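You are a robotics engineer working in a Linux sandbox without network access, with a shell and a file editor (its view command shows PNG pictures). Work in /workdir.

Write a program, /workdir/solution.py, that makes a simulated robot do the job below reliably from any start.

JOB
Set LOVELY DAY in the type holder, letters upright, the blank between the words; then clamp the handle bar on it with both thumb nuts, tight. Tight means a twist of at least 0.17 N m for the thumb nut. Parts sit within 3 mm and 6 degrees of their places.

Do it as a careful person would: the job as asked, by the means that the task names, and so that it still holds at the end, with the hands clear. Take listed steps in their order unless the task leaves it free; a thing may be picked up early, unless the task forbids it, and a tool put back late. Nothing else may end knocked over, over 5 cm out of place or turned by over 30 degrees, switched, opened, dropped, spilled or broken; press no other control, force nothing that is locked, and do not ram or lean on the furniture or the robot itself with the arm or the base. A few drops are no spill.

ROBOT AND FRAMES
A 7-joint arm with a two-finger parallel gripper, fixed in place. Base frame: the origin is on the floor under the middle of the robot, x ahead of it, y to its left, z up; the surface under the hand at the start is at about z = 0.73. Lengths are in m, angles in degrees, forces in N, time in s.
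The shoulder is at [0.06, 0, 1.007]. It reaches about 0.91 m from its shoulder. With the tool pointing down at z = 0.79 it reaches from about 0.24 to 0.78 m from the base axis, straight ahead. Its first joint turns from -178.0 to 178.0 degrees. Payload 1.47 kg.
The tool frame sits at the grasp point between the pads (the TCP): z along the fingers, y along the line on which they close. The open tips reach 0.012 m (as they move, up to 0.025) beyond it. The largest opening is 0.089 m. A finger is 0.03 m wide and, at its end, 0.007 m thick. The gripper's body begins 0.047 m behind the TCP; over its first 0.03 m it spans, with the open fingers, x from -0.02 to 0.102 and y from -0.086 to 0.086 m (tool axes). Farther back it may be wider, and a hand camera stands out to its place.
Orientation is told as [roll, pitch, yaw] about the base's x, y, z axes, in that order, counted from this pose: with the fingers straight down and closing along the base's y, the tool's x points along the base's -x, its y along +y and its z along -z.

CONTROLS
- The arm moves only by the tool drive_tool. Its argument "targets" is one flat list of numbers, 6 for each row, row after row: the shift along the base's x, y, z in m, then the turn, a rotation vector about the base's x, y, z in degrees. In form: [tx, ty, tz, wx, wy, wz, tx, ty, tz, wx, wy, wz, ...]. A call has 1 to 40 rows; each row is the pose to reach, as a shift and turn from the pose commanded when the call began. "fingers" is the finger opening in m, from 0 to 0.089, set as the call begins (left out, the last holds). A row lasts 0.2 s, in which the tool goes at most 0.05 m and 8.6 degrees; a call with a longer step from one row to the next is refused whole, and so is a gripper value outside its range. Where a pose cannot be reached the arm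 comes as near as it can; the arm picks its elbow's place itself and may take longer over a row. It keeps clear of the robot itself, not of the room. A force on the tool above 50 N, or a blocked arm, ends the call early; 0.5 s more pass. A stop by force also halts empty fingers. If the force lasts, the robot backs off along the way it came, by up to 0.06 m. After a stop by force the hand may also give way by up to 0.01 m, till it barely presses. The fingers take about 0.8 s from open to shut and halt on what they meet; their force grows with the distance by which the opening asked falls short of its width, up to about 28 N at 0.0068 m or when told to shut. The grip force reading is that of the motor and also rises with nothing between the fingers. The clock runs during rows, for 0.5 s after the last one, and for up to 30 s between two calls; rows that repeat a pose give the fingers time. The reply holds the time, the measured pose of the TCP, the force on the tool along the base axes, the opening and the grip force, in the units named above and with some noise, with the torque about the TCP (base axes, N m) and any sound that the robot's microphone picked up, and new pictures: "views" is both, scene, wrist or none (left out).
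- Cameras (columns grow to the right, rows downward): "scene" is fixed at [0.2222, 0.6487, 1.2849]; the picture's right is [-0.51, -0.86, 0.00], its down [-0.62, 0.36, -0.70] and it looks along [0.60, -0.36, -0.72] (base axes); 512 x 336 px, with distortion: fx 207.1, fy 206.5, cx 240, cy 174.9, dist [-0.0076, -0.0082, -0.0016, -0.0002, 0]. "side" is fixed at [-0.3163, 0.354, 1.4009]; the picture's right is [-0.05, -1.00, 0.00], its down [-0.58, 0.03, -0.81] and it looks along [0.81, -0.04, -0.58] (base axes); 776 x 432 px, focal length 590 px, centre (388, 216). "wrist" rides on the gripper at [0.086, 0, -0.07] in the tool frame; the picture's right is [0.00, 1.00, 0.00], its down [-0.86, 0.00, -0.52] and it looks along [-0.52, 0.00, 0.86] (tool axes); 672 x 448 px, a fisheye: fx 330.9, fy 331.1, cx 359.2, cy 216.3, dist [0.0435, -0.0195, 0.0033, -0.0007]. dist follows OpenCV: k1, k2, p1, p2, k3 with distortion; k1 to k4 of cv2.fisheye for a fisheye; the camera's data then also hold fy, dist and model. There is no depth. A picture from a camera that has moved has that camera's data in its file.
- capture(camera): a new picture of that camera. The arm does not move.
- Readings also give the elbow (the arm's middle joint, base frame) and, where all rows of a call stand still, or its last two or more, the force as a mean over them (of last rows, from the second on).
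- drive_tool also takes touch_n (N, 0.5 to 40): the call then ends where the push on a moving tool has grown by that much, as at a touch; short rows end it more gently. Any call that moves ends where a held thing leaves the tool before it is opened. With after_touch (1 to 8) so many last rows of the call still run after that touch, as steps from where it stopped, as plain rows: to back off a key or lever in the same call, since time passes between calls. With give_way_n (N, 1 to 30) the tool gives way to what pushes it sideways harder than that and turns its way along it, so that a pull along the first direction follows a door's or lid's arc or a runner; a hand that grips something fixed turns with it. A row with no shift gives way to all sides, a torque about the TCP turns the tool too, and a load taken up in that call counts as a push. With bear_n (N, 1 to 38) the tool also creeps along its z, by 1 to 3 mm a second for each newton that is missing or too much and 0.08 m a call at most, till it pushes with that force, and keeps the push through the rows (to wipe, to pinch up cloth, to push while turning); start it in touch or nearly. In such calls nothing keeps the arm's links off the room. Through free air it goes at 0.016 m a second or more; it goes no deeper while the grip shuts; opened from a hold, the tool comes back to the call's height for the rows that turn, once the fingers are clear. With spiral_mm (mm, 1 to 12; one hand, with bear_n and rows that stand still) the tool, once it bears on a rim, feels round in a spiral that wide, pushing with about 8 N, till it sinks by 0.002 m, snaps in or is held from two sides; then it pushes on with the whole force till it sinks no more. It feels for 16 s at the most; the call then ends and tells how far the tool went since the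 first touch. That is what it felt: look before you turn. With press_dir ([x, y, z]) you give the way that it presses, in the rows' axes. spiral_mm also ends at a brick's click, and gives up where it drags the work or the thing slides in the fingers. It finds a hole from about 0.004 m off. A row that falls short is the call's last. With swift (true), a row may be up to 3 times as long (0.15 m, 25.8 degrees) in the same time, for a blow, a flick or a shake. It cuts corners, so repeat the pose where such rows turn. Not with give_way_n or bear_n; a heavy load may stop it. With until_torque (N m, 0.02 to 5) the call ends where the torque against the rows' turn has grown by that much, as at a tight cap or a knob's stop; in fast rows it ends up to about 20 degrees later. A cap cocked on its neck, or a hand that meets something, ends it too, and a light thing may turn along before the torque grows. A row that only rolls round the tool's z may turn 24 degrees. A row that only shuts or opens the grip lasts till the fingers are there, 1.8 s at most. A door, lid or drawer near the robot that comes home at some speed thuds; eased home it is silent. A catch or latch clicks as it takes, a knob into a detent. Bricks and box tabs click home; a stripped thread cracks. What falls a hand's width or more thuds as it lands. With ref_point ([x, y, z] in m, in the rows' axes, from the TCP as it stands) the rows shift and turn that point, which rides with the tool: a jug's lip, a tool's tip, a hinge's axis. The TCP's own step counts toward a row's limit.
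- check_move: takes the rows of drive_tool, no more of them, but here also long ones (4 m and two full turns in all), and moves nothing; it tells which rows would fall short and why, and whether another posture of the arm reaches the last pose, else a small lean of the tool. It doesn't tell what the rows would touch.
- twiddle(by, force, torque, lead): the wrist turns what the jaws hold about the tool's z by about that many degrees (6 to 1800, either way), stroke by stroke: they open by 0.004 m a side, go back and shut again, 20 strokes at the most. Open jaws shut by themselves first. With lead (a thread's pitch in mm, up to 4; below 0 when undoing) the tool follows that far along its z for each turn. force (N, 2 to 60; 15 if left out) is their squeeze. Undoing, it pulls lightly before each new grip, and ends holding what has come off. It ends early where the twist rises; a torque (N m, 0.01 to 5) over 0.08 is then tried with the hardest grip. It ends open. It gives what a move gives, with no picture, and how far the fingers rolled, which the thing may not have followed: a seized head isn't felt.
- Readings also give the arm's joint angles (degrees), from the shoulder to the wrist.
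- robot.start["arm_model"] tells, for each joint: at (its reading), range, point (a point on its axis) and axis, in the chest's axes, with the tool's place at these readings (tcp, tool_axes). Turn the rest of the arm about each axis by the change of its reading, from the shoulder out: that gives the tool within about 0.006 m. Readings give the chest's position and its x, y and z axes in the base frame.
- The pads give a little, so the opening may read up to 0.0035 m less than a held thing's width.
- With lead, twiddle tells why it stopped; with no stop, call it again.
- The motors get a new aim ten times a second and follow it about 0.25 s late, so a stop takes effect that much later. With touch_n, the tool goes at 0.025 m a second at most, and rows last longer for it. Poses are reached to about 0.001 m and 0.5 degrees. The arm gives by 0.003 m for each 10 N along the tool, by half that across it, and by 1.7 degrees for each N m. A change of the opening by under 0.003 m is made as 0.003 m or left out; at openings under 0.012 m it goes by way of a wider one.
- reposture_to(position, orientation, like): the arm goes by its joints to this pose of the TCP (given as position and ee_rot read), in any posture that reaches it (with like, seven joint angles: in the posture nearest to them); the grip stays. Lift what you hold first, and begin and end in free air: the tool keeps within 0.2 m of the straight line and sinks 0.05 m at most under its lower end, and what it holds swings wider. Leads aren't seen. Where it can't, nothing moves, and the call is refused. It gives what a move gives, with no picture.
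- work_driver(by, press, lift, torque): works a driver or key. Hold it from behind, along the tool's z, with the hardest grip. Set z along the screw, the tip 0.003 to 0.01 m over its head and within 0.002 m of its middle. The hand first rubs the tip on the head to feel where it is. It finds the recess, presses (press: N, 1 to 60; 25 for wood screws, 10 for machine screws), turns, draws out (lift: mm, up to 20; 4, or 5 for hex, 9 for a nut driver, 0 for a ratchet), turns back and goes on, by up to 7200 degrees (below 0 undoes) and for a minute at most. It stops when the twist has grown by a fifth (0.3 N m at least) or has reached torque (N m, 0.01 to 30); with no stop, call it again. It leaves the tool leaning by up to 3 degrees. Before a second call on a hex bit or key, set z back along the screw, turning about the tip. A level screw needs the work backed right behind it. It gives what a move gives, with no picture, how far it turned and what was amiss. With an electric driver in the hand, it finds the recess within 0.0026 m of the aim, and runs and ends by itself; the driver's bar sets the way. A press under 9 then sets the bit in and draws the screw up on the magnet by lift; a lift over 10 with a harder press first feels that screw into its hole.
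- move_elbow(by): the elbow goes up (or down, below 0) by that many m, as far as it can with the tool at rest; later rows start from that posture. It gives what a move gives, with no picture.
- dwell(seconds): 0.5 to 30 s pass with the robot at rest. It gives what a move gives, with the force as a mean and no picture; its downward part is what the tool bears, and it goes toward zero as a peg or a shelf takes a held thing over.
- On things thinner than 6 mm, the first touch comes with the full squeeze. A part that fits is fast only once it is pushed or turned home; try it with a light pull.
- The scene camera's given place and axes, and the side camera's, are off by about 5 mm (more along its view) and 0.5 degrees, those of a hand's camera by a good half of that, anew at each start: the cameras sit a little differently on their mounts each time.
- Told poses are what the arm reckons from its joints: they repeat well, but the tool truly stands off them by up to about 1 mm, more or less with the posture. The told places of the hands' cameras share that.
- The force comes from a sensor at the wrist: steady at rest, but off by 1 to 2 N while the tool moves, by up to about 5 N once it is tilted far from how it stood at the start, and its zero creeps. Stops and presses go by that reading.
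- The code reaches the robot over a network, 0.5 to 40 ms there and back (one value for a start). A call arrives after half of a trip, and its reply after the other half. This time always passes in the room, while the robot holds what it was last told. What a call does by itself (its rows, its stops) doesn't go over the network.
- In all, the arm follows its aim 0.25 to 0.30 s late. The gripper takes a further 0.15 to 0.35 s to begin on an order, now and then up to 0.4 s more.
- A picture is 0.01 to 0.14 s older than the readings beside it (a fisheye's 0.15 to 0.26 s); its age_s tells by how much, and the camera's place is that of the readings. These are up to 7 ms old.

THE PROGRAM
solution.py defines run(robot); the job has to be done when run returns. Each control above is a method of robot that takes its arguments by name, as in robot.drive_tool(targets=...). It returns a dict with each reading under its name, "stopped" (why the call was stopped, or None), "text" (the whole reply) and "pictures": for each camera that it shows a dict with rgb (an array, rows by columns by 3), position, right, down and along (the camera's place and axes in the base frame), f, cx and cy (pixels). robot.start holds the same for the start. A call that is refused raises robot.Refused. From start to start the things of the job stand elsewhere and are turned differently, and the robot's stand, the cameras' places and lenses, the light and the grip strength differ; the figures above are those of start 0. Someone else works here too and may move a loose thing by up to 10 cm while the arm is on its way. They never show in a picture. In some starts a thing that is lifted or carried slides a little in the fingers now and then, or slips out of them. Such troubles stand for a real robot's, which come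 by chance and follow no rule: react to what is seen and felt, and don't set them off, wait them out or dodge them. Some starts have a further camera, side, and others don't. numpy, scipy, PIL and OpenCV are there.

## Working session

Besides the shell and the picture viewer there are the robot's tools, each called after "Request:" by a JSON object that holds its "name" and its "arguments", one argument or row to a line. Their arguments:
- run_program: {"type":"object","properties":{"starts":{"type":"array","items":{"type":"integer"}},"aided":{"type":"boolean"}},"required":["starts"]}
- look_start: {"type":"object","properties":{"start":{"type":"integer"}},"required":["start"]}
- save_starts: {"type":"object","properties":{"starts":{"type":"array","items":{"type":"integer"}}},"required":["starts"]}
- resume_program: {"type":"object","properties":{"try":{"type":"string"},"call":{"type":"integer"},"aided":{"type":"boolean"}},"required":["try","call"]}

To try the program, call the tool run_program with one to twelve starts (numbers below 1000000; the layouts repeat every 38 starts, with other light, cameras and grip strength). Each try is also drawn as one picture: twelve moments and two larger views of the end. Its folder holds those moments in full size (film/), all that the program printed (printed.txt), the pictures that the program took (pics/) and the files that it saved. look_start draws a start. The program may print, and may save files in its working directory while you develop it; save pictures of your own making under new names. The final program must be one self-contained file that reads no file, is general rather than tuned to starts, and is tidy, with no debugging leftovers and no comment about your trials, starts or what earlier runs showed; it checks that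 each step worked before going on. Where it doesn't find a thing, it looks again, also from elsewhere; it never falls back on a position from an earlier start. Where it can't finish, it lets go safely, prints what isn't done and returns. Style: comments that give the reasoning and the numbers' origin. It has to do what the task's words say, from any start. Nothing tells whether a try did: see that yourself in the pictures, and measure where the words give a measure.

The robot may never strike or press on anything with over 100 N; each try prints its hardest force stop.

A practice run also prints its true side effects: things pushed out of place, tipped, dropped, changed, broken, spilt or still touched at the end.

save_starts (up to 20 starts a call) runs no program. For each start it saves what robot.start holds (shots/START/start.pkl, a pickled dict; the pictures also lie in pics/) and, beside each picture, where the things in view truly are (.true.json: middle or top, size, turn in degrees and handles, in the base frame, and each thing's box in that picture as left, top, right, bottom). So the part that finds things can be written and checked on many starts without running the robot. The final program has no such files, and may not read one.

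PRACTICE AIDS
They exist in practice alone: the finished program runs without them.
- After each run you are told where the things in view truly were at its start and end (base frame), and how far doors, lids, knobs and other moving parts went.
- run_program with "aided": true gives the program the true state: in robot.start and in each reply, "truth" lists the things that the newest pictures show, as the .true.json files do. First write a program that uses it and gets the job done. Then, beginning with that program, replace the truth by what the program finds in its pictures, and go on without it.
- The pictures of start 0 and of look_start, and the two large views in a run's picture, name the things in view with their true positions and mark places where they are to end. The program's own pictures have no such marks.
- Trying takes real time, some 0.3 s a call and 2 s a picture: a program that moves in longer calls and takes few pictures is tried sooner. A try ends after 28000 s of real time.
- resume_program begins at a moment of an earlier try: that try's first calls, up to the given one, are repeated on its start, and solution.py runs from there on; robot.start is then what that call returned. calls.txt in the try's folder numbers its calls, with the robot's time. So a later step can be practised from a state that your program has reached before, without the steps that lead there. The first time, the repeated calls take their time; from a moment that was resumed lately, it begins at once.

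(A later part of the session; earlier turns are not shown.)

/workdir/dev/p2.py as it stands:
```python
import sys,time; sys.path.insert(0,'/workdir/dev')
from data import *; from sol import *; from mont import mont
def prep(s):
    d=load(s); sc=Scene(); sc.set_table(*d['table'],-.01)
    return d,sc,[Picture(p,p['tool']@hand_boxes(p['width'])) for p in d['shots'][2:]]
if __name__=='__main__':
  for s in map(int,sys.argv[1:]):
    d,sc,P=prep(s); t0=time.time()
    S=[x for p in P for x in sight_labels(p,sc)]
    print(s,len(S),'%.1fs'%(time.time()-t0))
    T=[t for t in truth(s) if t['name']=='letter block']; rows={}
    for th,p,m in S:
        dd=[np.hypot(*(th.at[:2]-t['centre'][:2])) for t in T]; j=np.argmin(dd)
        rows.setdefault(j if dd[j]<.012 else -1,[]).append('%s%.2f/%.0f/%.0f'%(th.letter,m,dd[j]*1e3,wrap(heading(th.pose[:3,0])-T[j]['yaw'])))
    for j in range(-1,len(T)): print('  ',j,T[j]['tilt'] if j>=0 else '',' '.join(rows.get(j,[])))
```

```bash
cd /workdir/dev; cat parts/65_plan.py parts/70_job.py
```

```text
# ---------------------------------------------------------------- choosing grasps and moves

Grasp = namedtuple("Grasp", "cost grip width")      # grip: the thing's pose in the tool frame
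Goal = namedtuple("Goal", "cost pose")
Move = namedtuple("Move", "cost thing grasp goal")
SLACK = 8 * MM                                      # the least that the fingers open beyond a thing's width


def holds(thing):
    """How the pads can close on a thing: the line they close on, the width there, a cost, and points to cover."""
    x, y, z = thing.pose[:3, :3].T
    if thing.kind is NUT:
        wheel = carry(thing.pose, np.outer(np.linspace(-3, 8.5, 5), Z * MM))
        lines = spin(2, np.arange(0, 180, 15)) @ X if abs(z[2]) > 0.99 else [y]
        return [(line, 24 * MM, 0, wheel) for line in lines]
    if thing.kind is BAR:                           # the grip is round, so the hand may lean away from the wall
        middle = (thing.pose @ GRIP)[None, :3, 3]
        return [(y * c + z * s, 18 * MM, 8 * abs(s), middle) for c, s, _ in spin(2, [0, 18, -18, 36, -36]) @ X]
    body = carry(thing.solids[0], list(itertools.product(np.linspace(-1, 1, 7), repeat=3)))
    return [(y, 20 * MM, 0, body), (x, 16 * MM, 0.5, body), (z, np.ptp(body @ z), 3, body)]


def grasp_at(thing, line, points, tilt, offset, bite):
    """The tool's pose with the tips a bite (mm) past the nearest of the points, and shifted aside by an offset."""
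    down = unit(line[2] * line - Z)
    along = Rotation.from_rotvec(tilt * line, degrees=True).apply(down)
    aside = np.cross(line, along)
    tips = (points @ along).min() + bite * MM
    middle = points[points @ along < tips].mean(0)
    return pose(middle + (tips - TIPS - middle @ along) * along + offset * MM * aside, np.c_[aside, line, along])


def grasps(thing):
    """All ways to take a thing. Tilts of 36 and 54 degrees add up to the quarter turn that stands a thing up.

    A finger is twice as wide as a block, so offsets keep it off the next block or off the bar's post.
    """
    offsets, bites = {NUT: (0, 9, -9), BAR: (0,)}.get(thing.kind, (0, 6, -6)), (11, 7.5)
    if not thing.upright:                           # the tips' corners leave little choice over the table
        offsets, bites = range(-9, 10, 3), (11, 9, 7, 5)
    found = []
    for (line, width, cost, points), side, tilt, offset, bite in itertools.product(
            holds(thing), (1, -1), (0, 12, -12, 24, -24, 36, -36, 45, -45, 54, -54), offsets, bites):
        if abs(line[2]) < 0.6:
            tool = grasp_at(thing, side * line, points, tilt, offset, bite)
            found.append(Grasp(cost + (tilt / 20) ** 2 + abs(offset) / 20 + (11 - bite) / 2,
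                               inverse(tool) @ thing.pose, width))
    return sorted(found, key=lambda grasp: grasp.cost)


class Planner:
    """Finds moves whose poses are in reach and whose ways down are clear. Costs count about 1 for each
    drawback of the size of a 20 degree tilt."""

    def __init__(self, scene, arm):
        self.scene, self.arm = scene, arm
        self.dice, self.whim = np.random.default_rng(0), 0      # after a mishap, chance varies the choice

    def effort(self, tool, width, solids, load=boxes(), slack=SLACK):
        """The cost of coming straight down to a pose and of gripping there; inf if blocked or out of reach."""
        opening = width + slack
        hand = tool @ hand_boxes(opening, width)
        to_wall = clearance(hand, self.scene.wall)
        if -extent(hand, -Z) < TABLE + 1.5 * MM or to_wall < 5 * MM:
            return np.inf
        gap = clearance(np.concatenate([raised(hand, h * MM) for h in (0, 15, 35)]), solids)
        if gap < 1.2 * MM:
            return np.inf
        q, strain = self.arm.kinematics.solve(tool)
        if q is None or clearance(self.arm.body(q, opening)[-2:], np.concatenate([solids, self.scene.wall])) < 5 * MM:
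            return np.inf
        strain = max(strain, self.arm.kinematics.solve(self.arm.above(tool, load))[1])
        return strain + max(0, 1.5 - gap / (3 * MM)) + max(0, 2 - to_wall / (15 * MM))

    def placing(self, kind, grasp, goals, solids, limit=np.inf):
        """The cheapest of some goals for a thing in a grasp, with its cost; None if all cost more than a limit."""
        best = None
        for goal in goals:
            if goal.cost < limit:
                tool = goal.pose @ inverse(grasp.grip)
                cost = goal.cost + 4 * (1 + tool[2, 2]) + self.effort(tool, grasp.width, solids, grasp.grip @ kind.solids)
                if cost < limit:
                    best, limit = Goal(cost, goal.pose), cost
        return best

    def direct(self, thing, goals, but=()):
        """The cheapest move that takes a thing to one of some goals in one go, or None."""
        solids, best = self.scene.solids(but=(thing, *but)), Move(np.inf, None, None, None)
        others = self.scene.solids(but=(thing, *but, *self.scene.all(HOLDER)))
        goals = [goal for goal in goals if clearance(goal.pose @ thing.kind.solids, others) > -2 * MM]
        for grasp in grasps(thing):
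            if grasp.cost > best.cost:
                break
            fitting = [goal for goal in goals if (goal.pose @ inverse(grasp.grip))[2, 2] < -0.5]
            if fitting:
                cost = grasp.cost + self.whim * self.dice.random()
                cost += self.effort(thing.pose @ inverse(grasp.grip), grasp.width, solids)
                goal = cost < best.cost and self.placing(thing.kind, grasp, fitting, solids, best.cost - cost)
                if goal:
                    best = Move(cost + goal.cost, thing, grasp, goal.pose)
        return best if best.thing else None

    def parking(self, thing, attitude=np.eye(3), spots=3):
        """Poses on the table in an attitude, at the few spots that are most open and in easy reach."""
        scene, solids = self.scene, self.scene.solids(but=(thing,))
        rests = pose(axes=attitude) @ thing.kind.solids
        radius = max(extent(rests, X), extent(rests, Y))
        choice = []
        for point in table_grid(scene, 30 * MM, 0, -0.06).reshape(-1, 3):
            reach = (point - self.arm.kinematics.shoulder)[:2]
            if 0.3 < np.linalg.norm(reach) < 0.62 and abs(heading(reach)) < 95:
                speck = pose(point + 12 * MM * Z) @ boxes((-1, 1, -1, 1, -1, 1))
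                room = min(clearance(speck, solids[1:]), clearance(speck, scene.wall) - 0.06, radius + 0.1)
                choice.append((np.linalg.norm(point - thing.at) - 20 * room + self.whim * self.dice.random() / 5, *point))
        goals, taken = [], []
        for _, *point in sorted(choice):
            if len(taken) < spots and all(np.linalg.norm(np.subtract(point, other)) > 0.05 for other in taken):
                poses = [pose(point + extent(rests, -Z) * Z, spin(2, yaw) @ attitude) for yaw in range(0, 360, 30)]
                poses = [p for p in poses if clearance(p @ thing.kind.solids, solids[1:]) > 15 * MM
                         and scene.has_room(p @ thing.kind.solids)]
                goals += [Goal(len(taken) / 2, p) for p in poses]
                taken += [point] if poses else []
        return goals

    def toward(self, thing, goals, but=()):
        """The first move toward some goals, by way of the table where it takes more than one grasp.

        Without goals, the thing is to stand upright in the open. None if there is no way.
        """
        move = goals and thing.upright and self.direct(thing, goals, but)
        if move:
            return move
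        standing = self.parking(thing)
        if thing.kind is NUT and not thing.upright:         # a short drop lets the tilted fingers take more of it
            standing += [Goal(cost + 1, raised(where, 3 * MM)) for cost, where in standing]
        if thing.kind is BLANK:
            standing += [Goal(cost, where @ turned(0, 180)) for cost, where in standing]
        sides = [] if thing.kind is BAR else [spin(axis, turn) for axis in (0, 1) for turn in (90, -90)]
        lying = [goal for side in sides if not thing.upright for goal in self.parking(thing, side, 1)]
        for stops, onward in ((standing, goals), (lying, standing)):
            for _ in range(6):
                move = self.direct(thing, stops, but)
                if not move:
                    break
                if not onward or self.direct(Thing(thing.kind, move.goal), onward, (thing, *but)):
                    return move
                stops = [goal for goal in stops if np.linalg.norm(turn_between(goal.pose, move.goal)) > 40]
        return None

    def next_move(self, choices, goals, keep):
        """The next move for the handiest of some things, or else one that takes something out of its way."""
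        for plan in (lambda t: goals and t.upright and self.direct(t, goals), lambda t: self.toward(t, goals)):
            moves = [move for move in map(plan, choices) if move]
            if moves:
                return min(moves, key=lambda move: move.cost)
        thing = choices[0]
        ends = np.concatenate([thing.solids] + [goal.pose @ thing.kind.solids for goal in goals[:1]])
        near = sorted((t for t in self.scene.all(LETTER, BLANK, NUT, BAR) if t is not thing and t not in keep),
                      key=lambda t: clearance(t.solids, ends))[:4]
        for crowd in [[t] for t in near] + [near]:
            if self.toward(thing, goals, crowd):
                for other in crowd:
                    move = self.toward(other, [])
                    if move:
                        return move
        raise Trouble(f"no way was found to move the {thing.kind.name}")

    def stroke(self, nut, home):
        """The tool's pose in the middle of the longest stroke that turns a nut on its stud, and its half angle.

        The bar's post stands 19 mm from the stud, so a long stroke needs the fingers set off or leaning away.
        """
        solids, step, best = self.scene.solids(but=(nut,)), 7.5, (0, None)
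        nut = Thing(NUT, home)                              # there is least room at the end of the thread
        wheel = holds(nut)[0][3]
        for tilt, offset in itertools.product((0, 20, -20, 36, -36, 50, -50), (9, -9)):
            tools = [grasp_at(nut, line, wheel, tilt, offset, 10) for line in spin(2, np.arange(0, 360, step)) @ X]
            efforts = np.array([self.effort(tool, 24 * MM, solids) for tool in tools])
            for count in range(13, int(best[0]), -1):
                worst = np.max([np.roll(efforts, -k) for k in range(count)], 0)
                if worst.min() < 8:
                    first = tools[worst.argmin()]
                    best = count, about(nut.at, (count - 1) * step / 2) @ first
                    break
            if best[0] >= 10:
                break
        if best[0] < 5:
            raise Trouble("there is no room to turn a thumb nut")
        return best[1], (best[0] - 1) * step / 2


# ---------------------------------------------------------------- looking

class Eyes:
    """Takes the pictures and keeps the scene up to date."""

    def __init__(self, robot, scene, arm):
        self.scene, self.arm = scene, arm
        self.first = [Picture(data) for data in robot.start["pictures"].values()]
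        self.lens = carry(inverse(arm.at), robot.start["pictures"]["wrist"]["position"])
        self.askew = None                   # the camera's true pose in its told one, once that is known

    def picture(self):
        picture = self.arm.picture()
        picture.eye = picture.told if self.askew is None else picture.told @ self.askew
        return picture

    def look(self, target, facing, slant, distance):
        """A picture of a point, taken toward a heading and slanting that much from the vertical, or None.

        The aim is 16 degrees off the tool's z, in the part of the picture that the fingers leave free.
        A view that is out of reach or too near the wall is tried again from nearer the robot.
        """
        arm, scene = self.arm, self.scene
        axes = pose(axes=spin(2, facing) @ spin(1, 16 - slant)) @ DOWN
        lens = target + distance * spin(2, facing) @ spin(1, -slant) @ Z
        inward = unit((arm.kinematics.shoulder + 0.25 * scene.table[:3, 1] - lens) * [1, 1, 0])
        for back, swing in itertools.product(np.arange(0, 0.25, 0.03), (0, 25, -25)):
            tool = pose(lens + back * inward, spin(2, swing)) @ axes @ pose(-self.lens)
            q, strain = arm.kinematics.solve(tool)
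            if strain < 4:
                body = arm.body(q, arm.width)
                if (clearance(body, scene.wall) > 36 * MM and clearance(body, scene.solids()) > 15 * MM
                        and -extent(body, -Z) > scene.sky and arm.travel(tool)):
                    return self.picture()
        return None

    def close_up(self, target):
        """Two near pictures of a point, from either side along the table."""
        self.arm.fingers(WIDE)
        pictures = [self.look(target, heading(self.scene.table[:3, 0]) + facing, 15, 0.21) for facing in (0, 180)]
        return [picture for picture in pictures if picture]

    def overview(self):
        """The fixed cameras may miss an end of the table, so the hand looks at both from high up.

        Seen from afar, the table may seem up to 35 mm wider than it is, so the wall is taken to be nearer.
        """
        scene = self.scene
        scene.set_table(*guess_table(self.first), wall_gap=-10 * MM)
        ahead = heading(scene.table[:3, 1])
        more = [self.look(spin(2, ahead + side) @ [0.5, 0, TABLE], ahead + 180, 5, 0.38) for side in (25, -25)]
        scene.set_table(*guess_table(self.first + [p for p in more if p]), wall_gap=-10 * MM)

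    def sweep(self, passes):
        """Passes along the table, each at a depth (-1 front, 1 back), toward a heading and at a slant."""
        table, (length, width) = self.scene.table, self.scene.half
        foot = carry(inverse(table), self.arm.kinematics.shoulder)[0]
        stops = np.linspace(min(length - 0.1, foot + 0.5) - 0.04, max(-length + 0.1, foot - 0.45) + 0.04, 5)
        pictures = [self.look(carry(table, (along, depth * width, 0)), heading(table[:3, 0]) + facing, slant, 0.27)
                    for k, (depth, facing, slant) in enumerate(passes) for along in stops[::(-1) ** k]]
        return [picture for picture in pictures if picture]

    def survey(self, is_complete):
        """Finds everything anew. Three directions keep any part from hiding behind another; if a part is
        missing all the same, three more follow."""
        scene, pictures = self.scene, []
        self.arm.fingers(WIDE)
        if self.askew is None:
            self.overview()
        for passes in ([(0.6, -90, 0), (-0.45, 0, 20), (0.15, 180, 20)], [(-0.7, -90, 0), (0.4, 0, 5), (-0.5, 180, 5)]):
            pictures += self.sweep(passes)
            if self.askew is None:
                for _ in range(2):          # with a rough correction, more of the sightings are matched up
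                    askew = calibrate(group_labels(pictures, scene))
                    for picture in pictures:
                        picture.eye = picture.told @ askew
                grid = table_grid(scene, 2 * MM, 0, 0.06)
                top = largest_patch(vote(pictures, masks_of(pictures, "table"), grid) > 0.5)
                scene.set_table(*table_round(grid[top]), wall_gap=13 * MM)      # measured: 15 to 17 mm
                self.askew = askew
            scene.things = find_things(scene, pictures)
            if is_complete():
                return
        raise Trouble("not all the parts are in sight")

    def glance(self):
        """A picture from where the hand is. Bare table in the place of a part means that someone moved it."""
        picture = self.picture()
        for thing in self.scene.things:
            core = carry(thing.solids[0], list(itertools.product((-0.6, 0, 0.6), repeat=3)))
            core = core[picture.sees(core, self.arm.at @ self.arm.load[:1]) & (picture.detail(core) > 0.8)]
            if len(core) > 12 and picture.sample(picture.masks["bare"], core).mean() > 0.6:
                raise Trouble(f"the {thing.kind.name} is no longer where it was")
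        return picture

    def refit(self, thing, pictures, spread, riders=()):
        """The pose of a thing near its supposed one, as some pictures show it.

        Letters that ride on it count too, since their labels are far sharper marks than any edge.
        """
        def hiding(part):
            return np.concatenate([bodies([t for t in self.scene.things if t is not part]), self.arm.at @ self.arm.load[:1]])

        def labelled(part):
            return part.letter and any(label_shows(part.pose, picture, hiding(part)) for picture in pictures)

        parts = [thing] + list(filter(labelled, riders))
        scores = [(matcher(part, pictures, hiding(part)), inverse(thing.pose) @ part.pose) for part in parts]
        where, match = climb(lambda poses: np.mean([score(poses @ at) for score, at in scores], 0), thing.pose, spread)
        if match < (0.65 if labelled(thing) else 0.33):
            raise Trouble(f"the {thing.kind.name} is not where it should be")
        return where


# ---------------------------------------------------------------- handling

GENTLE = 4          # N: twice the force sensor's error in motion, and too little to shift the loose holder


class Hand:
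    """Picks things up and puts them down. All that goes down goes slowly and stops at a touch of a few newtons."""

    def __init__(self, scene, arm, eyes, planner):
        self.scene, self.arm, self.eyes, self.planner = scene, arm, eyes, planner
        self.held = None                    # the thing in the fingers, with the pose from which it was taken
        self.grasp = None

    def hover(self, tool):
        if not self.arm.travel(self.arm.above(tool, self.arm.load)):
            raise Trouble("the arm finds no way through the air")
        self.check_grip()

    def lower(self, tool):
        """Goes down to a pose; tells how far short of it a touch ended the move."""
        self.arm.line(tool, touch_n=GENTLE)
        self.check_grip()
        return self.arm.at[2, 3] - tool[2, 3]

    def ease_in(self, tool):
        """Lowers the held thing into a close fit. Where it lands on the rim, the hand feels round for the hole."""
        arm = self.arm
        if self.lower(raised(tool, -MM)) > 2.5 * MM:
            arm.drive([arm.aim] * 2, bear_n=2 * GENTLE, spiral_mm=4, press_dir=[0, 0, -1])
            arm.aim = arm.at
            self.check_grip()
            arm.line(raised(arm.at, max(MM, tool[2, 3] - arm.at[2, 3])))
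        return arm.at[2, 3] - tool[2, 3]

    def rise(self):
        self.arm.line(self.arm.above(self.arm.aim, self.arm.load), step=0.015)
        self.check_grip()

    def holding(self):
        """The pads give, so the opening reads up to 3.5 mm less than the width."""
        return self.held is not None and -3.5 * MM < self.arm.width - self.grasp.width < 2 * MM

    def check_grip(self):
        if self.held and not self.holding():
            raise Trouble(f"the {self.held.kind.name} is not in the fingers")

    def opening(self, tool, width, but):
        """The wider of two openings, where the neighbours leave room for it."""
        solids = self.scene.solids(but=(but,))
        wide, narrow = (self.planner.effort(tool, width, solids, slack=k * SLACK) for k in (2, 1))
        return width + SLACK * (2 if wide < narrow + 0.6 else 1)

    def pick(self, thing, grasp):
        arm, tool = self.arm, thing.pose @ inverse(grasp.grip)
        arm.fingers(self.opening(tool, grasp.width, thing))
        self.hover(tool)
        spin_doubt = 0 if thing.kind is NUT and thing.upright else 1 if thing.kind is BAR else 3
        thing.pose = self.eyes.refit(thing, [self.eyes.glance()], [1.5, 1.5, 0, 0, 0, spin_doubt])
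        tool = thing.pose @ inverse(grasp.grip)
        short = self.lower(tool)
        if short > 3 * MM:
            raise Trouble(f"the fingers met something beside the {thing.kind.name}")
        if arm.reply["stopped"]:            # a tip is on the table
            arm.line(raised(arm.at, 1.5 * MM))
        arm.fingers(0)
        self.held, self.grasp = thing, grasp._replace(grip=inverse(arm.at) @ thing.pose)
        self.grasp.grip[1, 3] = grasp.grip[1, 3]        # the pads have centred it
        self.scene.things.remove(thing)
        arm.load = self.grasp.grip @ thing.kind.solids
        self.check_grip()
        self.rise()

    def release(self, where):
        arm, thing = self.arm, self.held
        arm.fingers(self.opening(arm.at, self.grasp.width, None))
        self.held, arm.load, thing.pose = None, boxes(), where
        self.scene.things.append(thing)
        self.rise()

    def tool_for(self, goal):
        return goal @ inverse(self.grasp.grip)

    def park(self, goal):
        """Puts the held thing down on the table and makes sure that it stays as it was put."""
        thing = self.held
        self.hover(self.tool_for(goal))
        self.eyes.glance()
        if self.lower(raised(self.tool_for(goal), -MM)) > 10 * MM:
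            raise Trouble(f"something is in the way under the {thing.kind.name}")
        self.release(raised(goal, TABLE + extent(goal @ thing.kind.solids, -Z)))
        pictures = self.eyes.close_up(thing.at)
        thing.pose = self.eyes.refit(thing, pictures, [2, 2, 0, 0, 0, 3])
        if thing.kind is BLANK and thing.pose[2, 2] < -0.9:
            thing.pose = thing.pose @ turned(0, 180)
        if thing.kind is LETTER and thing.upright and not thing.letter:
            read_label(thing, pictures)
            if not thing.letter:
                raise Trouble("a label can't be read")

    def let_go(self):
        """After a mishap: what is still held goes back where it came from, and the hand into free air."""
        arm = self.arm
        if self.holding():
            tool = self.held.pose @ inverse(self.grasp.grip)
            try:
                self.rise()
                self.hover(tool)
            except Trouble:
                tool = raised(arm.aim, TABLE + extent(arm.aim @ arm.load, -Z))
            if self.holding():
                arm.line(tool, touch_n=GENTLE)
        self.held, arm.load = None, boxes()
        arm.fingers(min(WIDE, max(arm.width + SLACK, 0.02)))
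        self.rise()
```

```bash
cd /workdir/dev; cat parts/80_job.py; cat trace.py; cat p13.py q1.py build.sh edit.py
```

```text
# ---------------------------------------------------------------- the job

TYPE_HEIGHT = 34.5              # mm: the top of a seated block, whose wood rests on a ledge in its pocket
ENGAGED, HOME = 57, 51.3        # mm: the middle of a nut that has dropped onto its thread, and of one on the plate
PITCH = 1 * MM
SNUG = 0.1                      # N m: clearly more than the 0.03 of a nut that runs free
TIGHT = 0.25                    # N m: the 0.17 asked for, and room for the sensor's doubt of 0.03 twice over


class Job:
    def __init__(self, robot):
        self.scene = Scene()
        self.arm = Arm(robot, self.scene)
        self.eyes = Eyes(robot, self.scene, self.arm)
        self.planner = Planner(self.scene, self.arm)
        self.hand = Hand(self.scene, self.arm, self.eyes, self.planner)
        self.to_do = ["setting the type", "laying the handle bar on it", "starting the thumb nuts", "tightening them"]

    # ------------------------------------------------------------ what stands where

    @property
    def holder(self):
        return self.scene.all(HOLDER)[0]

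    def seat(self, k):
        return self.holder.pose @ pose(np.array([POCKETS[k], 0, TYPE_HEIGHT - (15 if WORDS[k] == " " else TALL / 2)]) * MM)

    def on_stud(self, end, height):
        return self.holder.pose @ pose(np.array([end * STUD, 0, height]) * MM)

    def blocks_for(self, k):
        return [t for t in self.scene.all(LETTER, BLANK) if (t.letter if t.kind is LETTER else " ") == WORDS[k]]

    def block_in(self, k):
        """The right block, if it sits in a pocket the right way round."""
        for thing in self.blocks_for(k):
            along = thing.pose[:3, 0] @ self.holder.pose[:3, 0]
            if thing.upright and apart(thing.pose, self.seat(k)) < 3 * MM and (
                    abs(along) if thing.kind is BLANK else along) > np.cos(np.radians(6)):
                return thing
        return None

    def bar_on(self):
        mounted = raised(self.holder.pose, MOUNTED * MM)
        return next((t for t in self.scene.all(BAR) if apart(t.pose, mounted) < 3 * MM
                     and abs(t.pose[:3, 0] @ mounted[:3, 1]) < 0.02), None)

    def nut_on(self, end):
        return next((t for t in self.scene.all(NUT) if t.pose[2, 2] > 0.95 and t.at[2] > TABLE + 45 * MM
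                     and np.hypot(*(t.at - self.on_stud(end, 0)[:3, 3])[:2]) < 3 * MM), None)

    def mounted(self):
        """Everything that is in its place on the holder."""
        things = [*map(self.block_in, range(len(WORDS))), self.bar_on(), *map(self.nut_on, ENDS)]
        return [thing for thing in things if thing]

    def take_stock(self):
        """After a survey: settles which way the text runs, and tells whether all parts have been found."""
        scene = self.scene
        if [len(scene.all(kind)) for kind in (HOLDER, BAR, NUT)] != [1, 1, 2]:
            return False
        # The holder is alike at both ends. The text is to be upright for the robot, unless it has been begun.
        ways = []
        for _ in ENDS:
            self.holder.pose = self.holder.pose @ turned(2, 180)
            ways.append((len(self.mounted()) + 0.1 * self.holder.pose[:3, 1] @ self.holder.at, self.holder.pose))
        self.holder.pose = max(ways, key=lambda way: way[0])[1]
        if self.bar_on() and "setting the type" not in self.to_do:      # the bar now hides the proofread type
            scene.things = [t for t in scene.things if t.kind not in (LETTER, BLANK)]
            return True
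        letters = Counter(t.letter for t in scene.all(LETTER) if t.letter)
        return len(scene.all(LETTER)) == len(WORDS) - 1 and len(scene.all(BLANK)) == 1 and letters <= Counter(WORDS)

    def find_holder(self, pictures, yaw_doubt=0):
        """Refits the holder, with all that is on it, and gives the correction."""
        change = self.eyes.refit(self.holder, pictures, [0.8, 0.8, 0, 0, 0, yaw_doubt], self.mounted())
        change = change @ inverse(self.holder.pose)
        for thing in self.mounted() + [self.holder]:
            thing.pose = change @ thing.pose
        return change

    # ------------------------------------------------------------ bringing parts to the holder

    def fetch(self, choices, goals):
        """Regrasps and clears the way as needed, and ends holding one of some things; gives the goal for it."""
        for _ in range(6):
            move = self.planner.next_move(choices, goals, self.mounted())
            self.hand.pick(move.thing, move.grasp)
            if any(move.goal is goal.pose for goal in goals):
                return move.goal
            self.hand.park(move.goal)
            if not goals and move.thing.upright and move.thing in choices:
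                return None
        raise Trouble(f"the {choices[0].kind.name} can't be got into a good grasp")

    def insert(self, goal, up=0):
        """Brings the held thing to its place on the holder, lets go of it that much higher, and sees that it is in.

        A rim stops a block or the bar 15 mm or more too high; a slide in the fingers can't make up 10 mm.
        """
        hand, thing = self.hand, self.hand.held
        hand.hover(hand.tool_for(raised(goal, up)))
        goal = self.find_holder([self.eyes.glance()]) @ goal
        if hand.ease_in(hand.tool_for(raised(goal, up))) > max(10 * MM - up, 2 * MM):
            raise Trouble(f"the {thing.kind.name} does not go into its place")
        hand.release(goal)
        self.confirm(thing, [self.eyes.glance()])

    def confirm(self, thing, pictures):
        """The thing is to be seen where it belongs. Seen aslant, one that is stuck too high seems shifted."""
        if apart(self.eyes.refit(thing, pictures, [0.7, 0.7, 0, 0, 0, 0]), thing.pose) > 3 * MM:
            raise Trouble(f"the {thing.kind.name} has not settled in its place")

    def set_type(self):
        for thing in self.scene.all(LETTER):
            if not thing.letter:            # a label is read once its block stands upright
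                self.fetch([thing], [])
        if not self.take_stock():
            raise Trouble("the labels do not spell the words")
        for k in range(len(WORDS)):
            if self.block_in(k):
                continue
            # Where the fingers have no room beside the neighbours, a block is let go part of the way in.
            goals = [Goal(cost, raised(self.seat(k), up * MM) @ turned(2, turn))
                     for cost, up in ((0, 0), (4, 9), (5, 12.5)) for turn in ((0, 180) if WORDS[k] == " " else (0,))]
            goal = self.fetch([t for t in self.blocks_for(k) if t not in self.mounted()], goals)
            up = goal[2, 3] - self.seat(k)[2, 3]
            self.insert(raised(goal, -up), up)

    def proofread(self):
        """Looks over the whole line before the bar covers it. Its length also gives the holder's exact heading."""
        pictures = self.eyes.close_up(self.holder.at + TALL * MM * Z)
        self.find_holder(pictures, yaw_doubt=0.3)
        for k in range(len(WORDS)):
            self.confirm(self.block_in(k), pictures)

    def mount_bar(self):
        goals = [Goal(0, raised(self.holder.pose, MOUNTED * MM) @ turned(2, turn)) for turn in (0, 180)]
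        self.insert(self.fetch(self.scene.all(BAR), goals))

    def start_nut(self, end):
        goals = [Goal(0, self.on_stud(end, ENGAGED) @ turned(2, turn)) for turn in range(0, 360, 20)]
        self.insert(self.fetch([t for t in self.scene.all(NUT) if t not in self.mounted()], goals))

    # ------------------------------------------------------------ turning the nuts

    def twist(self, nut):
        """The torque that a nut holds against the hand: the one about the TCP, and that of the force on its lever."""
        return self.arm.reply["moment"][2] + np.cross(self.arm.at[:3, 3] - nut.at, self.arm.force)[2]

    def turn_nut(self, end, most, torque, step):
        """Turns a nut on, stroke by stroke, by at most some degrees or until it holds a torque; gives the highest.

        The torque is read after each step of so many degrees.
        """
        arm, hand, nut = self.arm, self.hand, self.nut_on(end)
        home = self.on_stud(end, HOME)
        middle, half = self.planner.stroke(nut, home)
        middle = pose(-home[:3, 3]) @ middle

        def round_stud(first, last, row=24):
            """The tool's poses from one angle of the stroke to another. A still row lets the fingers shut or open."""
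            angles = np.linspace(first, last, int(np.ceil(abs(last - first) / row)) + 1)
            return [arm.aim] + [pose(nut.at, spin(2, angle)) @ middle for angle in angles[1:]]

        start = round_stud(0, half)[-1]
        arm.fingers(24 * MM + SLACK)
        hand.hover(start)
        nut.pose = self.eyes.refit(nut, [self.eyes.glance()], [1, 1, 0, 0, 0, 0])
        if hand.lower(round_stud(0, half)[-1]) > 3 * MM:
            raise Trouble("the fingers met something beside a thumb nut")
        highest = 0
        for _ in range(int(most / 2 / half)):
            free, angle = self.twist(nut), half
            while angle > -half and highest < torque:
                last, angle = angle, max(angle - step, -half)
                arm.drive(round_stud(last, angle)[last < half:], fingers=0, swift=True)
                if not -3.5 * MM < arm.width - 24 * MM < 2.5 * MM:
                    raise Trouble("a thumb nut is not in the fingers")
                highest = max(highest, self.twist(nut) - free)
            # The hand follows the nut down, and centres on it: sideways, the arm gives by 0.15 mm a newton.
            sunk = min(PITCH * (half - angle) / 360, nut.at[2] - home[2, 3])
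            nut.pose = pose([*arm.force[:2] * 0.08 * MM, -sunk]) @ nut.pose
            if not arm.drive(round_stud(angle, half), fingers=24 * MM + SLACK, swift=True):
                raise Trouble("the hand was held up beside a thumb nut")
            if highest >= torque:
                break
        hand.rise()
        return highest

    def tighten(self):
        """A nut that is tightened alone levers the bar up at the other end. So both are spun down to 1 mm over
        the plate, one is made snug, and then they are tightened in turn, the last time to check."""
        for end in ENDS:
            gap = self.nut_on(end).at[2] - TABLE - HOME * MM
            if gap > 1.5 * MM:
                self.turn_nut(end, (gap - MM) / PITCH * 360, SNUG, step=90)
        for end, torque in ((1, SNUG), (-1, TIGHT), (1, TIGHT), (-1, TIGHT)):
            if self.turn_nut(end, 1200, torque, step=7.5) < torque:
                raise Trouble("a thumb nut does not get tight")

    # ------------------------------------------------------------ the whole

    def work(self):
        """Surveys the table and does whatever is still to do."""
        self.eyes.survey(self.take_stock)
        if not self.bar_on():
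            self.set_type()
            self.proofread()
            self.to_do = self.to_do[-3:]
            self.mount_bar()
        self.to_do = self.to_do[-2:]
        for end in ENDS:
            if not self.nut_on(end):
                self.start_nut(end)
        self.to_do = self.to_do[-1:]
        self.tighten()
        self.to_do = []


def run(robot):
    job = Job(robot)
    for mishaps in range(MISHAPS):
        try:
            job.work()
            break
        except (Trouble, robot.Refused) as trouble:
            print(f"Looking again: {trouble}.")
            job.hand.let_go()
            job.planner.whim = mishaps
    job.arm.line(raised(job.arm.aim, 0.05))
    print("Not done: " + ", ".join(job.to_do) + "." if job.to_do else "Done: the type is set and clamped.")


MISHAPS = 8
"""dev only: logs what the job does to trace.txt in the run's folder"""
import sys,pickle,time,os; sys.path.insert(0,'/workdir/dev')
import numpy as np
def install(sol,keep=False):
    from scipy.spatial.transform import Rotation
    S=sol
    np.set_printoptions(precision=1,suppress=True,linewidth=220,floatmode='fixed')
    G={}
    out=open('trace.txt','w')
    def clock(): return G['J'].arm.reply['clock']
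    def say(*a): print('%5.0f'%clock(),*a,file=out,flush=True)
    def nm(t): return t.letter or {'letter block':'?','blank block':'_'}.get(t.kind.name,t.kind.name.split()[-1])
    def tilt(t): return np.degrees(np.arccos(np.clip(-t[2,2],-1,1)))
    def err(thing,where):
        tr=G['J'].arm.reply.get('truth')
        if not tr: return ''
        c=[t for t in tr if t['name']==thing.kind.name and 'centre' in t]
        if not c: return ''
        z={'type holder':.026,'handle bar':.0273}.get(thing.kind.name,0)
        p=S.carry(where,(0,0,z))
        t=min(c,key=lambda t:np.linalg.norm(np.array(t['centre'])-p))
        dy=(S.heading(where[:3,0])-t.get('yaw',0)+90)%180-90
        return 'ERR %s yaw %.0f tilt %s/%.0f'%((p-t['centre'])*1e3,dy if thing.kind is not S.NUT else 0,t.get('tilt'),np.degrees(np.arccos(np.clip(where[2,2],-1,1))))
    def wrapm(cls,name,after=None,before=None):
        if not hasattr(cls,name): return
        f=getattr(cls,name)
        def g(self,*a,**k):
            c=before(self,*a,**k) if before else None
            r=f(self,*a,**k)
            if after: after(self,r,c,*a,**k)
            return r
        setattr(cls,name,g)
    wrapm(S.Job,'__init__',lambda s,r,c,*a:G.update(J=s))
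    last={}
    _climb=S.climb
    def climb2(*a,**k):
        r=_climb(*a,**k); last['r']=r; return r
    S.climb=climb2
    _refit=S.Eyes.refit
    count=[0]
    def refit(self,thing,pictures,spread,*a,**k):
        w0=thing.pose.copy(); axes=np.eye(3)
        try: return _refit(self,thing,pictures,spread,*a,**k)
        finally:
            w,m=last['r']; held=thing not in self.scene.things
            say('   %s %s m %.2f d %s r %s'%('inhand' if held else 'refit',nm(thing),m,(w[:3,3]-w0[:3,3])@axes*1e3,S.turn_between(w0,w)@axes),err(thing,w0 if held else w))
            if keep:
                count[0]+=1
                pickle.dump(dict(reply=self.arm.reply,at=self.arm.at,askew=self.askew,kind=thing.kind.name,letter=thing.letter,pose=w0,fit=w,held=held,
                    load=self.arm.load,grip=G['J'].hand.grasp and G['J'].hand.grasp.grip,holding=G['J'].hand.held and (G['J'].hand.held.kind.name,G['J'].hand.held.letter),things=[(t.kind.name,t.pose,t.letter) for t in self.scene.things]),open('fit%03d.pkl'%count[0],'wb'))
    S.Eyes.refit=refit
    wrapm(S.Hand,'pick',None,lambda s,t,g:say('PICK',nm(t),t.at*1e3,'tilt %.0f'%tilt(t.pose@S.inverse(g.grip)),'grip',g.grip[:3,3]*1e3,'w %.0f'%(g.width*1e3)))
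    wrapm(S.Hand,'lower',lambda s,r,c,t,*a,**k:say('   lower short %.1f xy %s tilt %.0f'%(r*1e3,(s.arm.at[:2,3]-t[:2,3])*1e3,tilt(t)),s.arm.force,(s.arm.reply['stopped'] or '')[:40]))
    def glanced(s,r,c):
        h=G['J'].hand
        if h.held and s.arm.reply.get('truth'): say('   held',nm(h.held),err(h.held,s.arm.at@h.grasp.grip),'toolx',s.arm.at[:3,0])
    wrapm(S.Eyes,'glance',glanced)
    wrapm(S.Hand,'ease_in',lambda s,r,c,t:say('   eased %.1f xy %s'%(r*1e3,(s.arm.at[:2,3]-t[:2,3])*1e3),s.arm.force,'grip',s.arm.reply['grip_force']))
    wrapm(S.Hand,'park',None,lambda s,g:say('PARK',g[:3,3]*1e3))
    wrapm(S.Job,'nut_height',lambda s,r,c,*a:say('   height %.1f'%(r*1e3)))
    _ft=S.find_things
    def ft(scene,pictures):
        r=_ft(scene,pictures); say('SURVEY',len(pictures),' '.join(nm(t)+('' if t.upright else '~') for t in r))
        return r
    S.find_things=ft
    _tw=S.Job.twist
    def tw(self,*a):
        r=_tw(self,*a); last.setdefault('tw',[]).append('%.2f'%r); return r
    S.Job.twist=tw
    wrapm(S.Job,'turn_nut',lambda s,r,c,*a,**k:say('TURNED',a,k,r,'\n        twists',' '.join(last.pop('tw',[]))))
    wrapm(S.Planner,'stroke',lambda s,r,c,*a:say('   stroke tilt %.0f half %.0f'%(tilt(r[0]),r[1])))
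    def noted(s,r,c,reply):
        for l in reply.get('text','').split('\n'):
            if l.startswith('sound') or 'microph' in l or 'heard' in l: 
                if 'J' in G: say('   SOUND',l[:80])
    wrapm(S.Arm,'note',noted)
    wrapm(S.Hand,'let_go',None,lambda s:say('LET GO',s.arm.width,s.arm.reply['stopped'],'|',sys.exc_info()[1]))
    return say
from p2 import *
import multiprocessing as mp
np.set_printoptions(precision=1,suppress=True,linewidth=200)
def compare(things,T):
    out=''; T=list(T); worst=0
    for th in things:
        c=[t for t in T if t['name']==th.kind.name]
        if not c:
            if th.kind not in (REST,NUT_BLOCK): out+=' EXTRA %s %s'%(th.kind.name,th.at*1e3)
            continue
        t=min(c,key=lambda t:np.hypot(*(th.at[:2]-t['centre'][:2]))); e=(th.at-t['centre'])*1e3
        tilt=np.degrees(np.arccos(np.clip(th.pose[2,2],-1,1)))
        if th.kind not in (LETTER,BLANK,NUT): e[2]=0
        worst=max(worst,abs(e).max())
        if abs(e).max()>2.5 or abs(tilt-t['tilt'])>4 or t['tilt']: out+=' [%s %s tilt %.0f/%d]'%(th.kind.name,e,tilt,t['tilt'])
        T.remove(t)
    for t in T: out+=' MISSED %s %s'%(t['name'],t['centre'])
    return '%s worst %.1f'%(''.join(sorted(t.letter or '?' for t in things if t.kind is LETTER)),worst)+out
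def one(s):
    d,sc,P=prep(s); t0=time.time()
    for k in range(2):
        A=calibrate(group_labels(P,sc))
        for p in P: p.eye=p.told@A
    g=table_grid(sc,.002,0,.06); sc.set_table(*table_round(g[largest_patch(vote(P,masks_of(P,'table'),g)>.5)]),.013)
    things=find_things(sc,P)
    pickle.dump((A,sc.table,sc.half,[(t.kind.name,t.pose,t.letter) for t in things]),open('cache/all%d.pkl'%s,'wb'))
    return '%d %.0fs n=%d '%(s,time.time()-t0,len(things))+compare(things,truth(s))
if __name__=='__main__':
    with mp.Pool(2) as p:
        for r in p.imap(one,[int(a) for a in sys.argv[1:]] or sorted(FILES)): print(r,flush=True)
import sys,time,os; sys.path.insert(0,'/workdir/dev')
from data import *; from sol import *
import multiprocessing as mp
np.set_printoptions(precision=1,suppress=True,linewidth=200)
KINDS={k.name:k for k in (LETTER,BLANK,NUT,HOLDER,BAR,REST,NUT_BLOCK)}
W=json.load(open('/workdir/dev/walls.json'))
class Fake:
    def __init__(s,st): s.start=st
def world(l):
    sc=Scene(); st=pickle.load(open('/workdir/shots/%d/start.pkl'%l,'rb')); arm=Arm(Fake(st),sc)
    f=[s for s in FILES if s%38==l and os.path.exists('/workdir/dev/cache/all%d.pkl'%s)]
    if f:
        A,tb,half,T=pickle.load(open('/workdir/dev/cache/all%d.pkl'%f[0],'rb')); sc.set_table(tb,half,.013); sc.things=[Thing(KINDS[n],levelled(w) if n=="thumb nut" else w,c) for n,w,c in T]
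    else:
        tb,half=guess_table([Picture(p) for p in st['pictures'].values()]); n,b=W[str(l)]; b=round((b+.02)/.05)*.05-.016
        R=spin(2,n-90); sc.set_table(pose(R@[(R.T@tb[:3,3])[0],b-.21,TABLE],R),np.array([.542,.21]),.013); L=list('AYELDOYVL')
        for t in truth(l):
            k=KINDS[t['name']]; z=TABLE+{LETTER:TALL/2,BLANK:15,NUT:8.5}.get(k,0)*MM
            sc.things.append(Thing(k,pose((*t['centre'][:2],z),spin(2,t['yaw']+90*(k is NUT_BLOCK))),L.pop(0) if k is LETTER else None))
    return sc,arm
def desc(m):
    t0=m.thing.pose@inverse(m.grasp.grip); t1=m.goal@inverse(m.grasp.grip); f=lambda t:np.degrees(np.arccos(np.clip(-t[2,2],-1,1)))
    return '%.0f/%.0f'%(f(t0),f(t1))
def simulate(sc,arm):
    pl=Planner(sc,arm); h=sc.all(HOLDER)[0]; out=''; keep=[]
    if h.pose[:3,1]@h.at<0: h.pose=h.pose@turned(2,180)
    def go(choices,goals,tag):
        nonlocal out
        for k in range(5):
            m=pl.next_move(choices,goals,keep); fin=any(m.goal is g.pose for g in goals)
            d=desc(m); hi=(m.goal[2,3]-goals[0].pose[2,3])*1e3 if fin else 0
            if not fin or m.cost>3: out+=' %s%s(%s c%.0f%s)'%(tag if m.thing in choices else 'BLOCKER '+m.thing.kind.name,'' if fin else '>park',d,m.cost,' +%.0f'%hi if hi>1 else '')
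            m.thing.pose=raised(m.goal,-hi*MM)
            if m.thing.kind is BLANK and m.thing.pose[2,2]<-.9: m.thing.pose=m.thing.pose@turned(0,180)
            if fin or (not goals and m.thing in choices): return m.thing
        raise Trouble('loop')
    try:
        missing=list(WORDS.replace(' ',''))
        for t in sc.all(LETTER):
            if t.letter: missing.remove(t.letter)
        for t in sc.all(LETTER):
            if not t.letter:
                while not t.upright: go([t],[],'?')
                t.letter=missing.pop()
        for x,c in zip(POCKETS,WORDS):
            seat=h.pose@pose((x*MM,0,(1+(15 if c==' ' else TALL/2))*MM))
            goals=[Goal(cost,raised(seat,up*MM)@turned(2,a)) for cost,up in ((0,0),(4,9),(5,12.5),(7,15)) for a in ((0,180) if c==' ' else (0,))]
            keep.append(go([t for t in (sc.all(BLANK) if c==' ' else sc.all(LETTER)) if t not in keep and (c==' ' or t.letter==c)],goals,c if c!=' ' else '_'))
        keep.append(go(sc.all(BAR),[Goal(0,raised(h.pose,MOUNTED*MM)@turned(2,a)) for a in (0,180)],'bar'))
        for e in ENDS:
            top=h.pose@pose((e*STUD*MM,0,(51+8.5)*MM))
            n=go([t for t in sc.all(NUT) if t not in keep],[Goal(0,top@turned(2,a)) for a in range(0,360,20)],'nut'); keep.append(n); n.pose=raised(n.pose,-.008)
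            tool,half=pl.stroke(n)
            if half<45 or tool[2,2]>-.99: out+=' stroke(%.0f,%.0f)'%(np.degrees(np.arccos(-tool[2,2]-1e-9)),half)
    except Trouble as e: out+=' TROUBLE %s'%e
    return out
def one(l):
    t0=time.time(); r=simulate(*world(l)); return '%d %.0fs'%(l,time.time()-t0)+r
if __name__=='__main__':
    with mp.Pool(2) as p:
        for r in p.imap(one,[int(a) for a in sys.argv[1:]] or range(38)): print(r,flush=True)
#!/bin/sh
cd /workdir/dev; cat parts/*.py > sol.py
def sub(p,a,b):
    p='/workdir/dev/parts/'+[f for f in __import__('os').listdir('/workdir/dev/parts') if f.startswith(str(p))][0]
    s=open(p).read(); assert s.count(a)==1,(p,s.count(a),a); open(p,'w').write(s.replace(a,b))
def cut(p,a,b,new):
    p='/workdir/dev/parts/'+[f for f in __import__('os').listdir('/workdir/dev/parts') if f.startswith(str(p))][0]
    s=open(p).read(); i=s.index(a); j=s.index(b,i+1) if b else len(s); open(p,'w').write(s[:i]+new+s[j:])
```

```bash
cd /workdir/dev; export OMP_NUM_THREADS=1 OPENBLAS_NUM_THREADS=1; sh build.sh; python -c "import sol"; time python p13.py 42 44 45 47
```

```text
42 42s n=16 ADELLOVYY worst 1.2
44 42s n=16 ADELLOVYY worst 1.4
45 40s n=16 ??ELLOVYY worst 1.6 [letter block [ 0.9  1.1 -0.3] tilt 90/90] [letter block [0.5 0.8 0. ] tilt 90/90]
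47 39s n=16 ADELLOVYY worst 1.1
real	1m25.222s
user	2m45.143s
sys	0m1.712s
```

Request:
{"name": "run_program", "arguments": {
  "starts": [39,41,44],
  "aided": true
}}

```text
start 39: the program ran to its end; ended at 435 s after 175 calls; force stops 0; side effects: none; picture: runs/028_start39/film.png
truly, at the start (base frame, m): type holder middle [0.562, 0.221, 0.756], turned -45.0 degrees; letter block middle [0.613, 0.321, 0.747], turned -59.0 degrees; letter block middle [0.347, 0.208, 0.747], turned 132.0 degrees; letter block middle [0.685, 0.094, 0.747], turned 80.0 degrees; blank block middle [0.266, 0.415, 0.745], turned 35.0 degrees; letter block middle [0.519, 0.183, 0.747], turned 141.0 degrees; letter block middle [0.366, 0.258, 0.747], turned 161.0 degrees; letter block middle [0.56, 0.111, 0.747], turned -180.0 degrees; letter block middle [0.554, 0.348, 0.747], turned 139.0 degrees; letter block middle [0.513, 0.491, 0.747], turned -179.0 degrees; letter block middle [0.538, 0.06, 0.747], turned -81.0 degrees; handle bar middle [0.74, 0.215, 0.757], turned 141.0 degrees; thumb nut middle [0.853, 0.058, 0.738], turned -133.0 degrees; thumb nut middle [0.602, -0.009, 0.738], turned 162.0 degrees; type rest middle [0.408, 0.391, 0.739], turned -45.0 degrees
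truly, at the end (base frame, m): type holder middle [0.553, 0.202, 0.756], turned -40.0 degrees; letter block middle [0.613, 0.321, 0.747], turned -59.0 degrees; letter block middle [0.347, 0.208, 0.747], turned 132.0 degrees; letter block middle [0.53, 0.221, 0.748], turned -41.0 degrees; blank block middle [0.266, 0.415, 0.745], turned 35.0 degrees; letter block middle [0.484, 0.26, 0.748], turned -40.0 degrees; letter block middle [0.366, 0.258, 0.747], turned 161.0 degrees; letter block middle [0.5, 0.247, 0.748], turned -40.0 degrees; letter block middle [0.554, 0.348, 0.747], turned 139.0 degrees; letter block middle [0.515, 0.234, 0.748], turned -41.0 degrees; letter block middle [0.545, 0.208, 0.748], turned -40.0 degrees; handle bar middle [0.74, 0.215, 0.757], turned 141.0 degrees; thumb nut middle [0.853, 0.058, 0.738], turned -133.0 degrees; thumb nut middle [0.602, -0.009, 0.738], turned 162.0 degrees; type rest middle [0.408, 0.391, 0.739], turned -45.0 degrees; nut block middle [0.744, 0.055, 0.741], turned -45.0 degrees
Looking again: the letter block is not where it should be.
Looking again: the letter block is not where it should be.
Looking again: the letter block is not where it should be.
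Not done: setting the type, laying the handle bar on it, starting the thumb nuts, tightening them.

start 41: the program ran to its end; ended at 382 s after 170 calls; force stops 0; side effects: none; picture: runs/028_start41/film.png
truly, at the start (base frame, m): type holder middle [0.418, -0.138, 0.756], turned 129.0 degrees; letter block middle [0.298, 0.15, 0.747], turned 90.0 degrees; letter block middle [0.537, 0.019, 0.747], turned 3.0 degrees; letter block middle [0.347, 0.104, 0.747], turned -103.0 degrees; blank block middle [0.605, 0.212, 0.745], turned -35.0 degrees; letter block middle [0.569, -0.018, 0.747], turned -103.0 degrees; letter block middle [0.612, 0.009, 0.747], turned -15.0 degrees; letter block middle [0.359, 0.054, 0.747], turned 116.0 degrees; letter block middle [0.402, 0.027, 0.747], turned -65.0 degrees; letter block middle [0.633, 0.289, 0.747], turned -16.0 degrees; letter block middle [0.534, 0.311, 0.747], turned -172.0 degrees; handle bar middle [0.624, -0.194, 0.757], turned -94.0 degrees; thumb nut middle [0.54, -0.29, 0.738], turned -38.0 degrees; thumb nut middle [0.456, -0.43, 0.738], turned 159.0 degrees; nut block middle [0.465, -0.337, 0.741], turned -90.0 degrees; light switch rocker middle [0.686, -0.55, 1.143], turned to 7.0 degrees (shut -7.0, open 7.0)
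truly, at the end (base frame, m): type holder middle [0.416, -0.138, 0.756], turned 129.0 degrees; letter block middle [0.298, 0.15, 0.747], turned 90.0 degrees; letter block middle [0.537, 0.019, 0.747], turned 3.0 degrees; letter block middle [0.347, 0.104, 0.747], turned -103.0 degrees; blank block middle [0.605, 0.212, 0.745], turned -35.0 degrees; letter block middle [0.359, -0.068, 0.748], turned -51.0 degrees; letter block middle [0.612, 0.009, 0.747], turned -15.0 degrees; letter block middle [0.372, -0.083, 0.748], turned -50.0 degrees; letter block middle [0.402, 0.027, 0.747], turned -65.0 degrees; letter block middle [0.595, 0.264, 0.74], turned -17.0 degrees; letter block middle [0.534, 0.311, 0.747], turned -172.0 degrees; handle bar middle [0.624, -0.194, 0.757], turned -94.0 degrees; thumb nut middle [0.54, -0.29, 0.738], turned -38.0 degrees; thumb nut middle [0.456, -0.43, 0.738], turned 159.0 degrees; type rest middle [0.465, 0.138, 0.739], turned -90.0 degrees
truly, parts that move: light switch rocker turns from -7 (shut) to 7 (open) degrees: 7 at the start, 7 to 7 on the way, 7 at the end
Looking again: the letter block is not in the fingers.
Looking again: the arm finds no way through the air.
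Looking again: the arm finds no way through the air.
Not done: setting the type, laying the handle bar on it, starting the thumb nuts, tightening them.

start 44: the program ran to its end; ended at 462 s after 218 calls; force stops 0; side effects: none; picture: runs/028_start44/film.png
truly, at the start (base frame, m): type holder middle [0.513, 0.209, 0.756], turned -46.0 degrees; letter block middle [0.156, 0.392, 0.747], turned -173.0 degrees; letter block middle [0.443, 0.182, 0.747], turned -106.0 degrees; letter block middle [0.475, 0.332, 0.747], turned -52.0 degrees; blank block middle [0.385, 0.341, 0.745], turned -149.0 degrees; letter block middle [0.226, 0.255, 0.747], turned -140.0 degrees; letter block middle [0.624, 0.187, 0.747], turned -158.0 degrees; letter block middle [0.464, 0.05, 0.747], turned 48.0 degrees; letter block middle [0.35, 0.214, 0.747], turned 161.0 degrees; letter block middle [0.5, 0.447, 0.747], turned 164.0 degrees; letter block middle [0.096, 0.398, 0.747], turned -95.0 degrees; handle bar middle [0.544, 0.334, 0.757], turned -42.0 degrees; thumb nut middle [0.614, 0.376, 0.738], turned 157.0 degrees; thumb nut middle [0.513, 0.092, 0.738], turned 122.0 degrees; nut block middle [0.638, 0.09, 0.741], turned -45.0 degrees
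truly, at the end (base frame, m): type holder middle [0.511, 0.206, 0.756], turned -48.0 degrees; letter block middle [0.558, 0.154, 0.748], turned -47.0 degrees; letter block middle [0.517, 0.198, 0.748], turned -48.0 degrees; letter block middle [0.491, 0.228, 0.748], turned -48.0 degrees; blank block middle [0.531, 0.183, 0.749], turned -48.0 degrees; letter block middle [0.451, 0.273, 0.748], turned -48.0 degrees; letter block middle [0.544, 0.168, 0.748], turned -48.0 degrees; letter block middle [0.464, 0.258, 0.748], turned -48.0 degrees; letter block middle [0.35, 0.214, 0.747], turned 161.0 degrees; letter block middle [0.477, 0.243, 0.748], turned -48.0 degrees; letter block middle [0.504, 0.213, 0.748], turned -48.0 degrees; handle bar middle [0.544, 0.334, 0.757], turned -42.0 degrees; thumb nut middle [0.614, 0.376, 0.738], turned 157.0 degrees; thumb nut middle [0.513, 0.092, 0.738], turned 122.0 degrees; type rest middle [0.302, 0.426, 0.739], turned -45.0 degrees; tall trunk card middle [-0.195, 0.678, 0.843], turned -45.0 degrees
Looking again: the letter block has not settled in its place.
Looking again: no way was found to move the blank block.
Looking again: no way was found to move the blank block.
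Not done: setting the type, laying the handle bar on it, starting the thumb nuts, tightening them.
```

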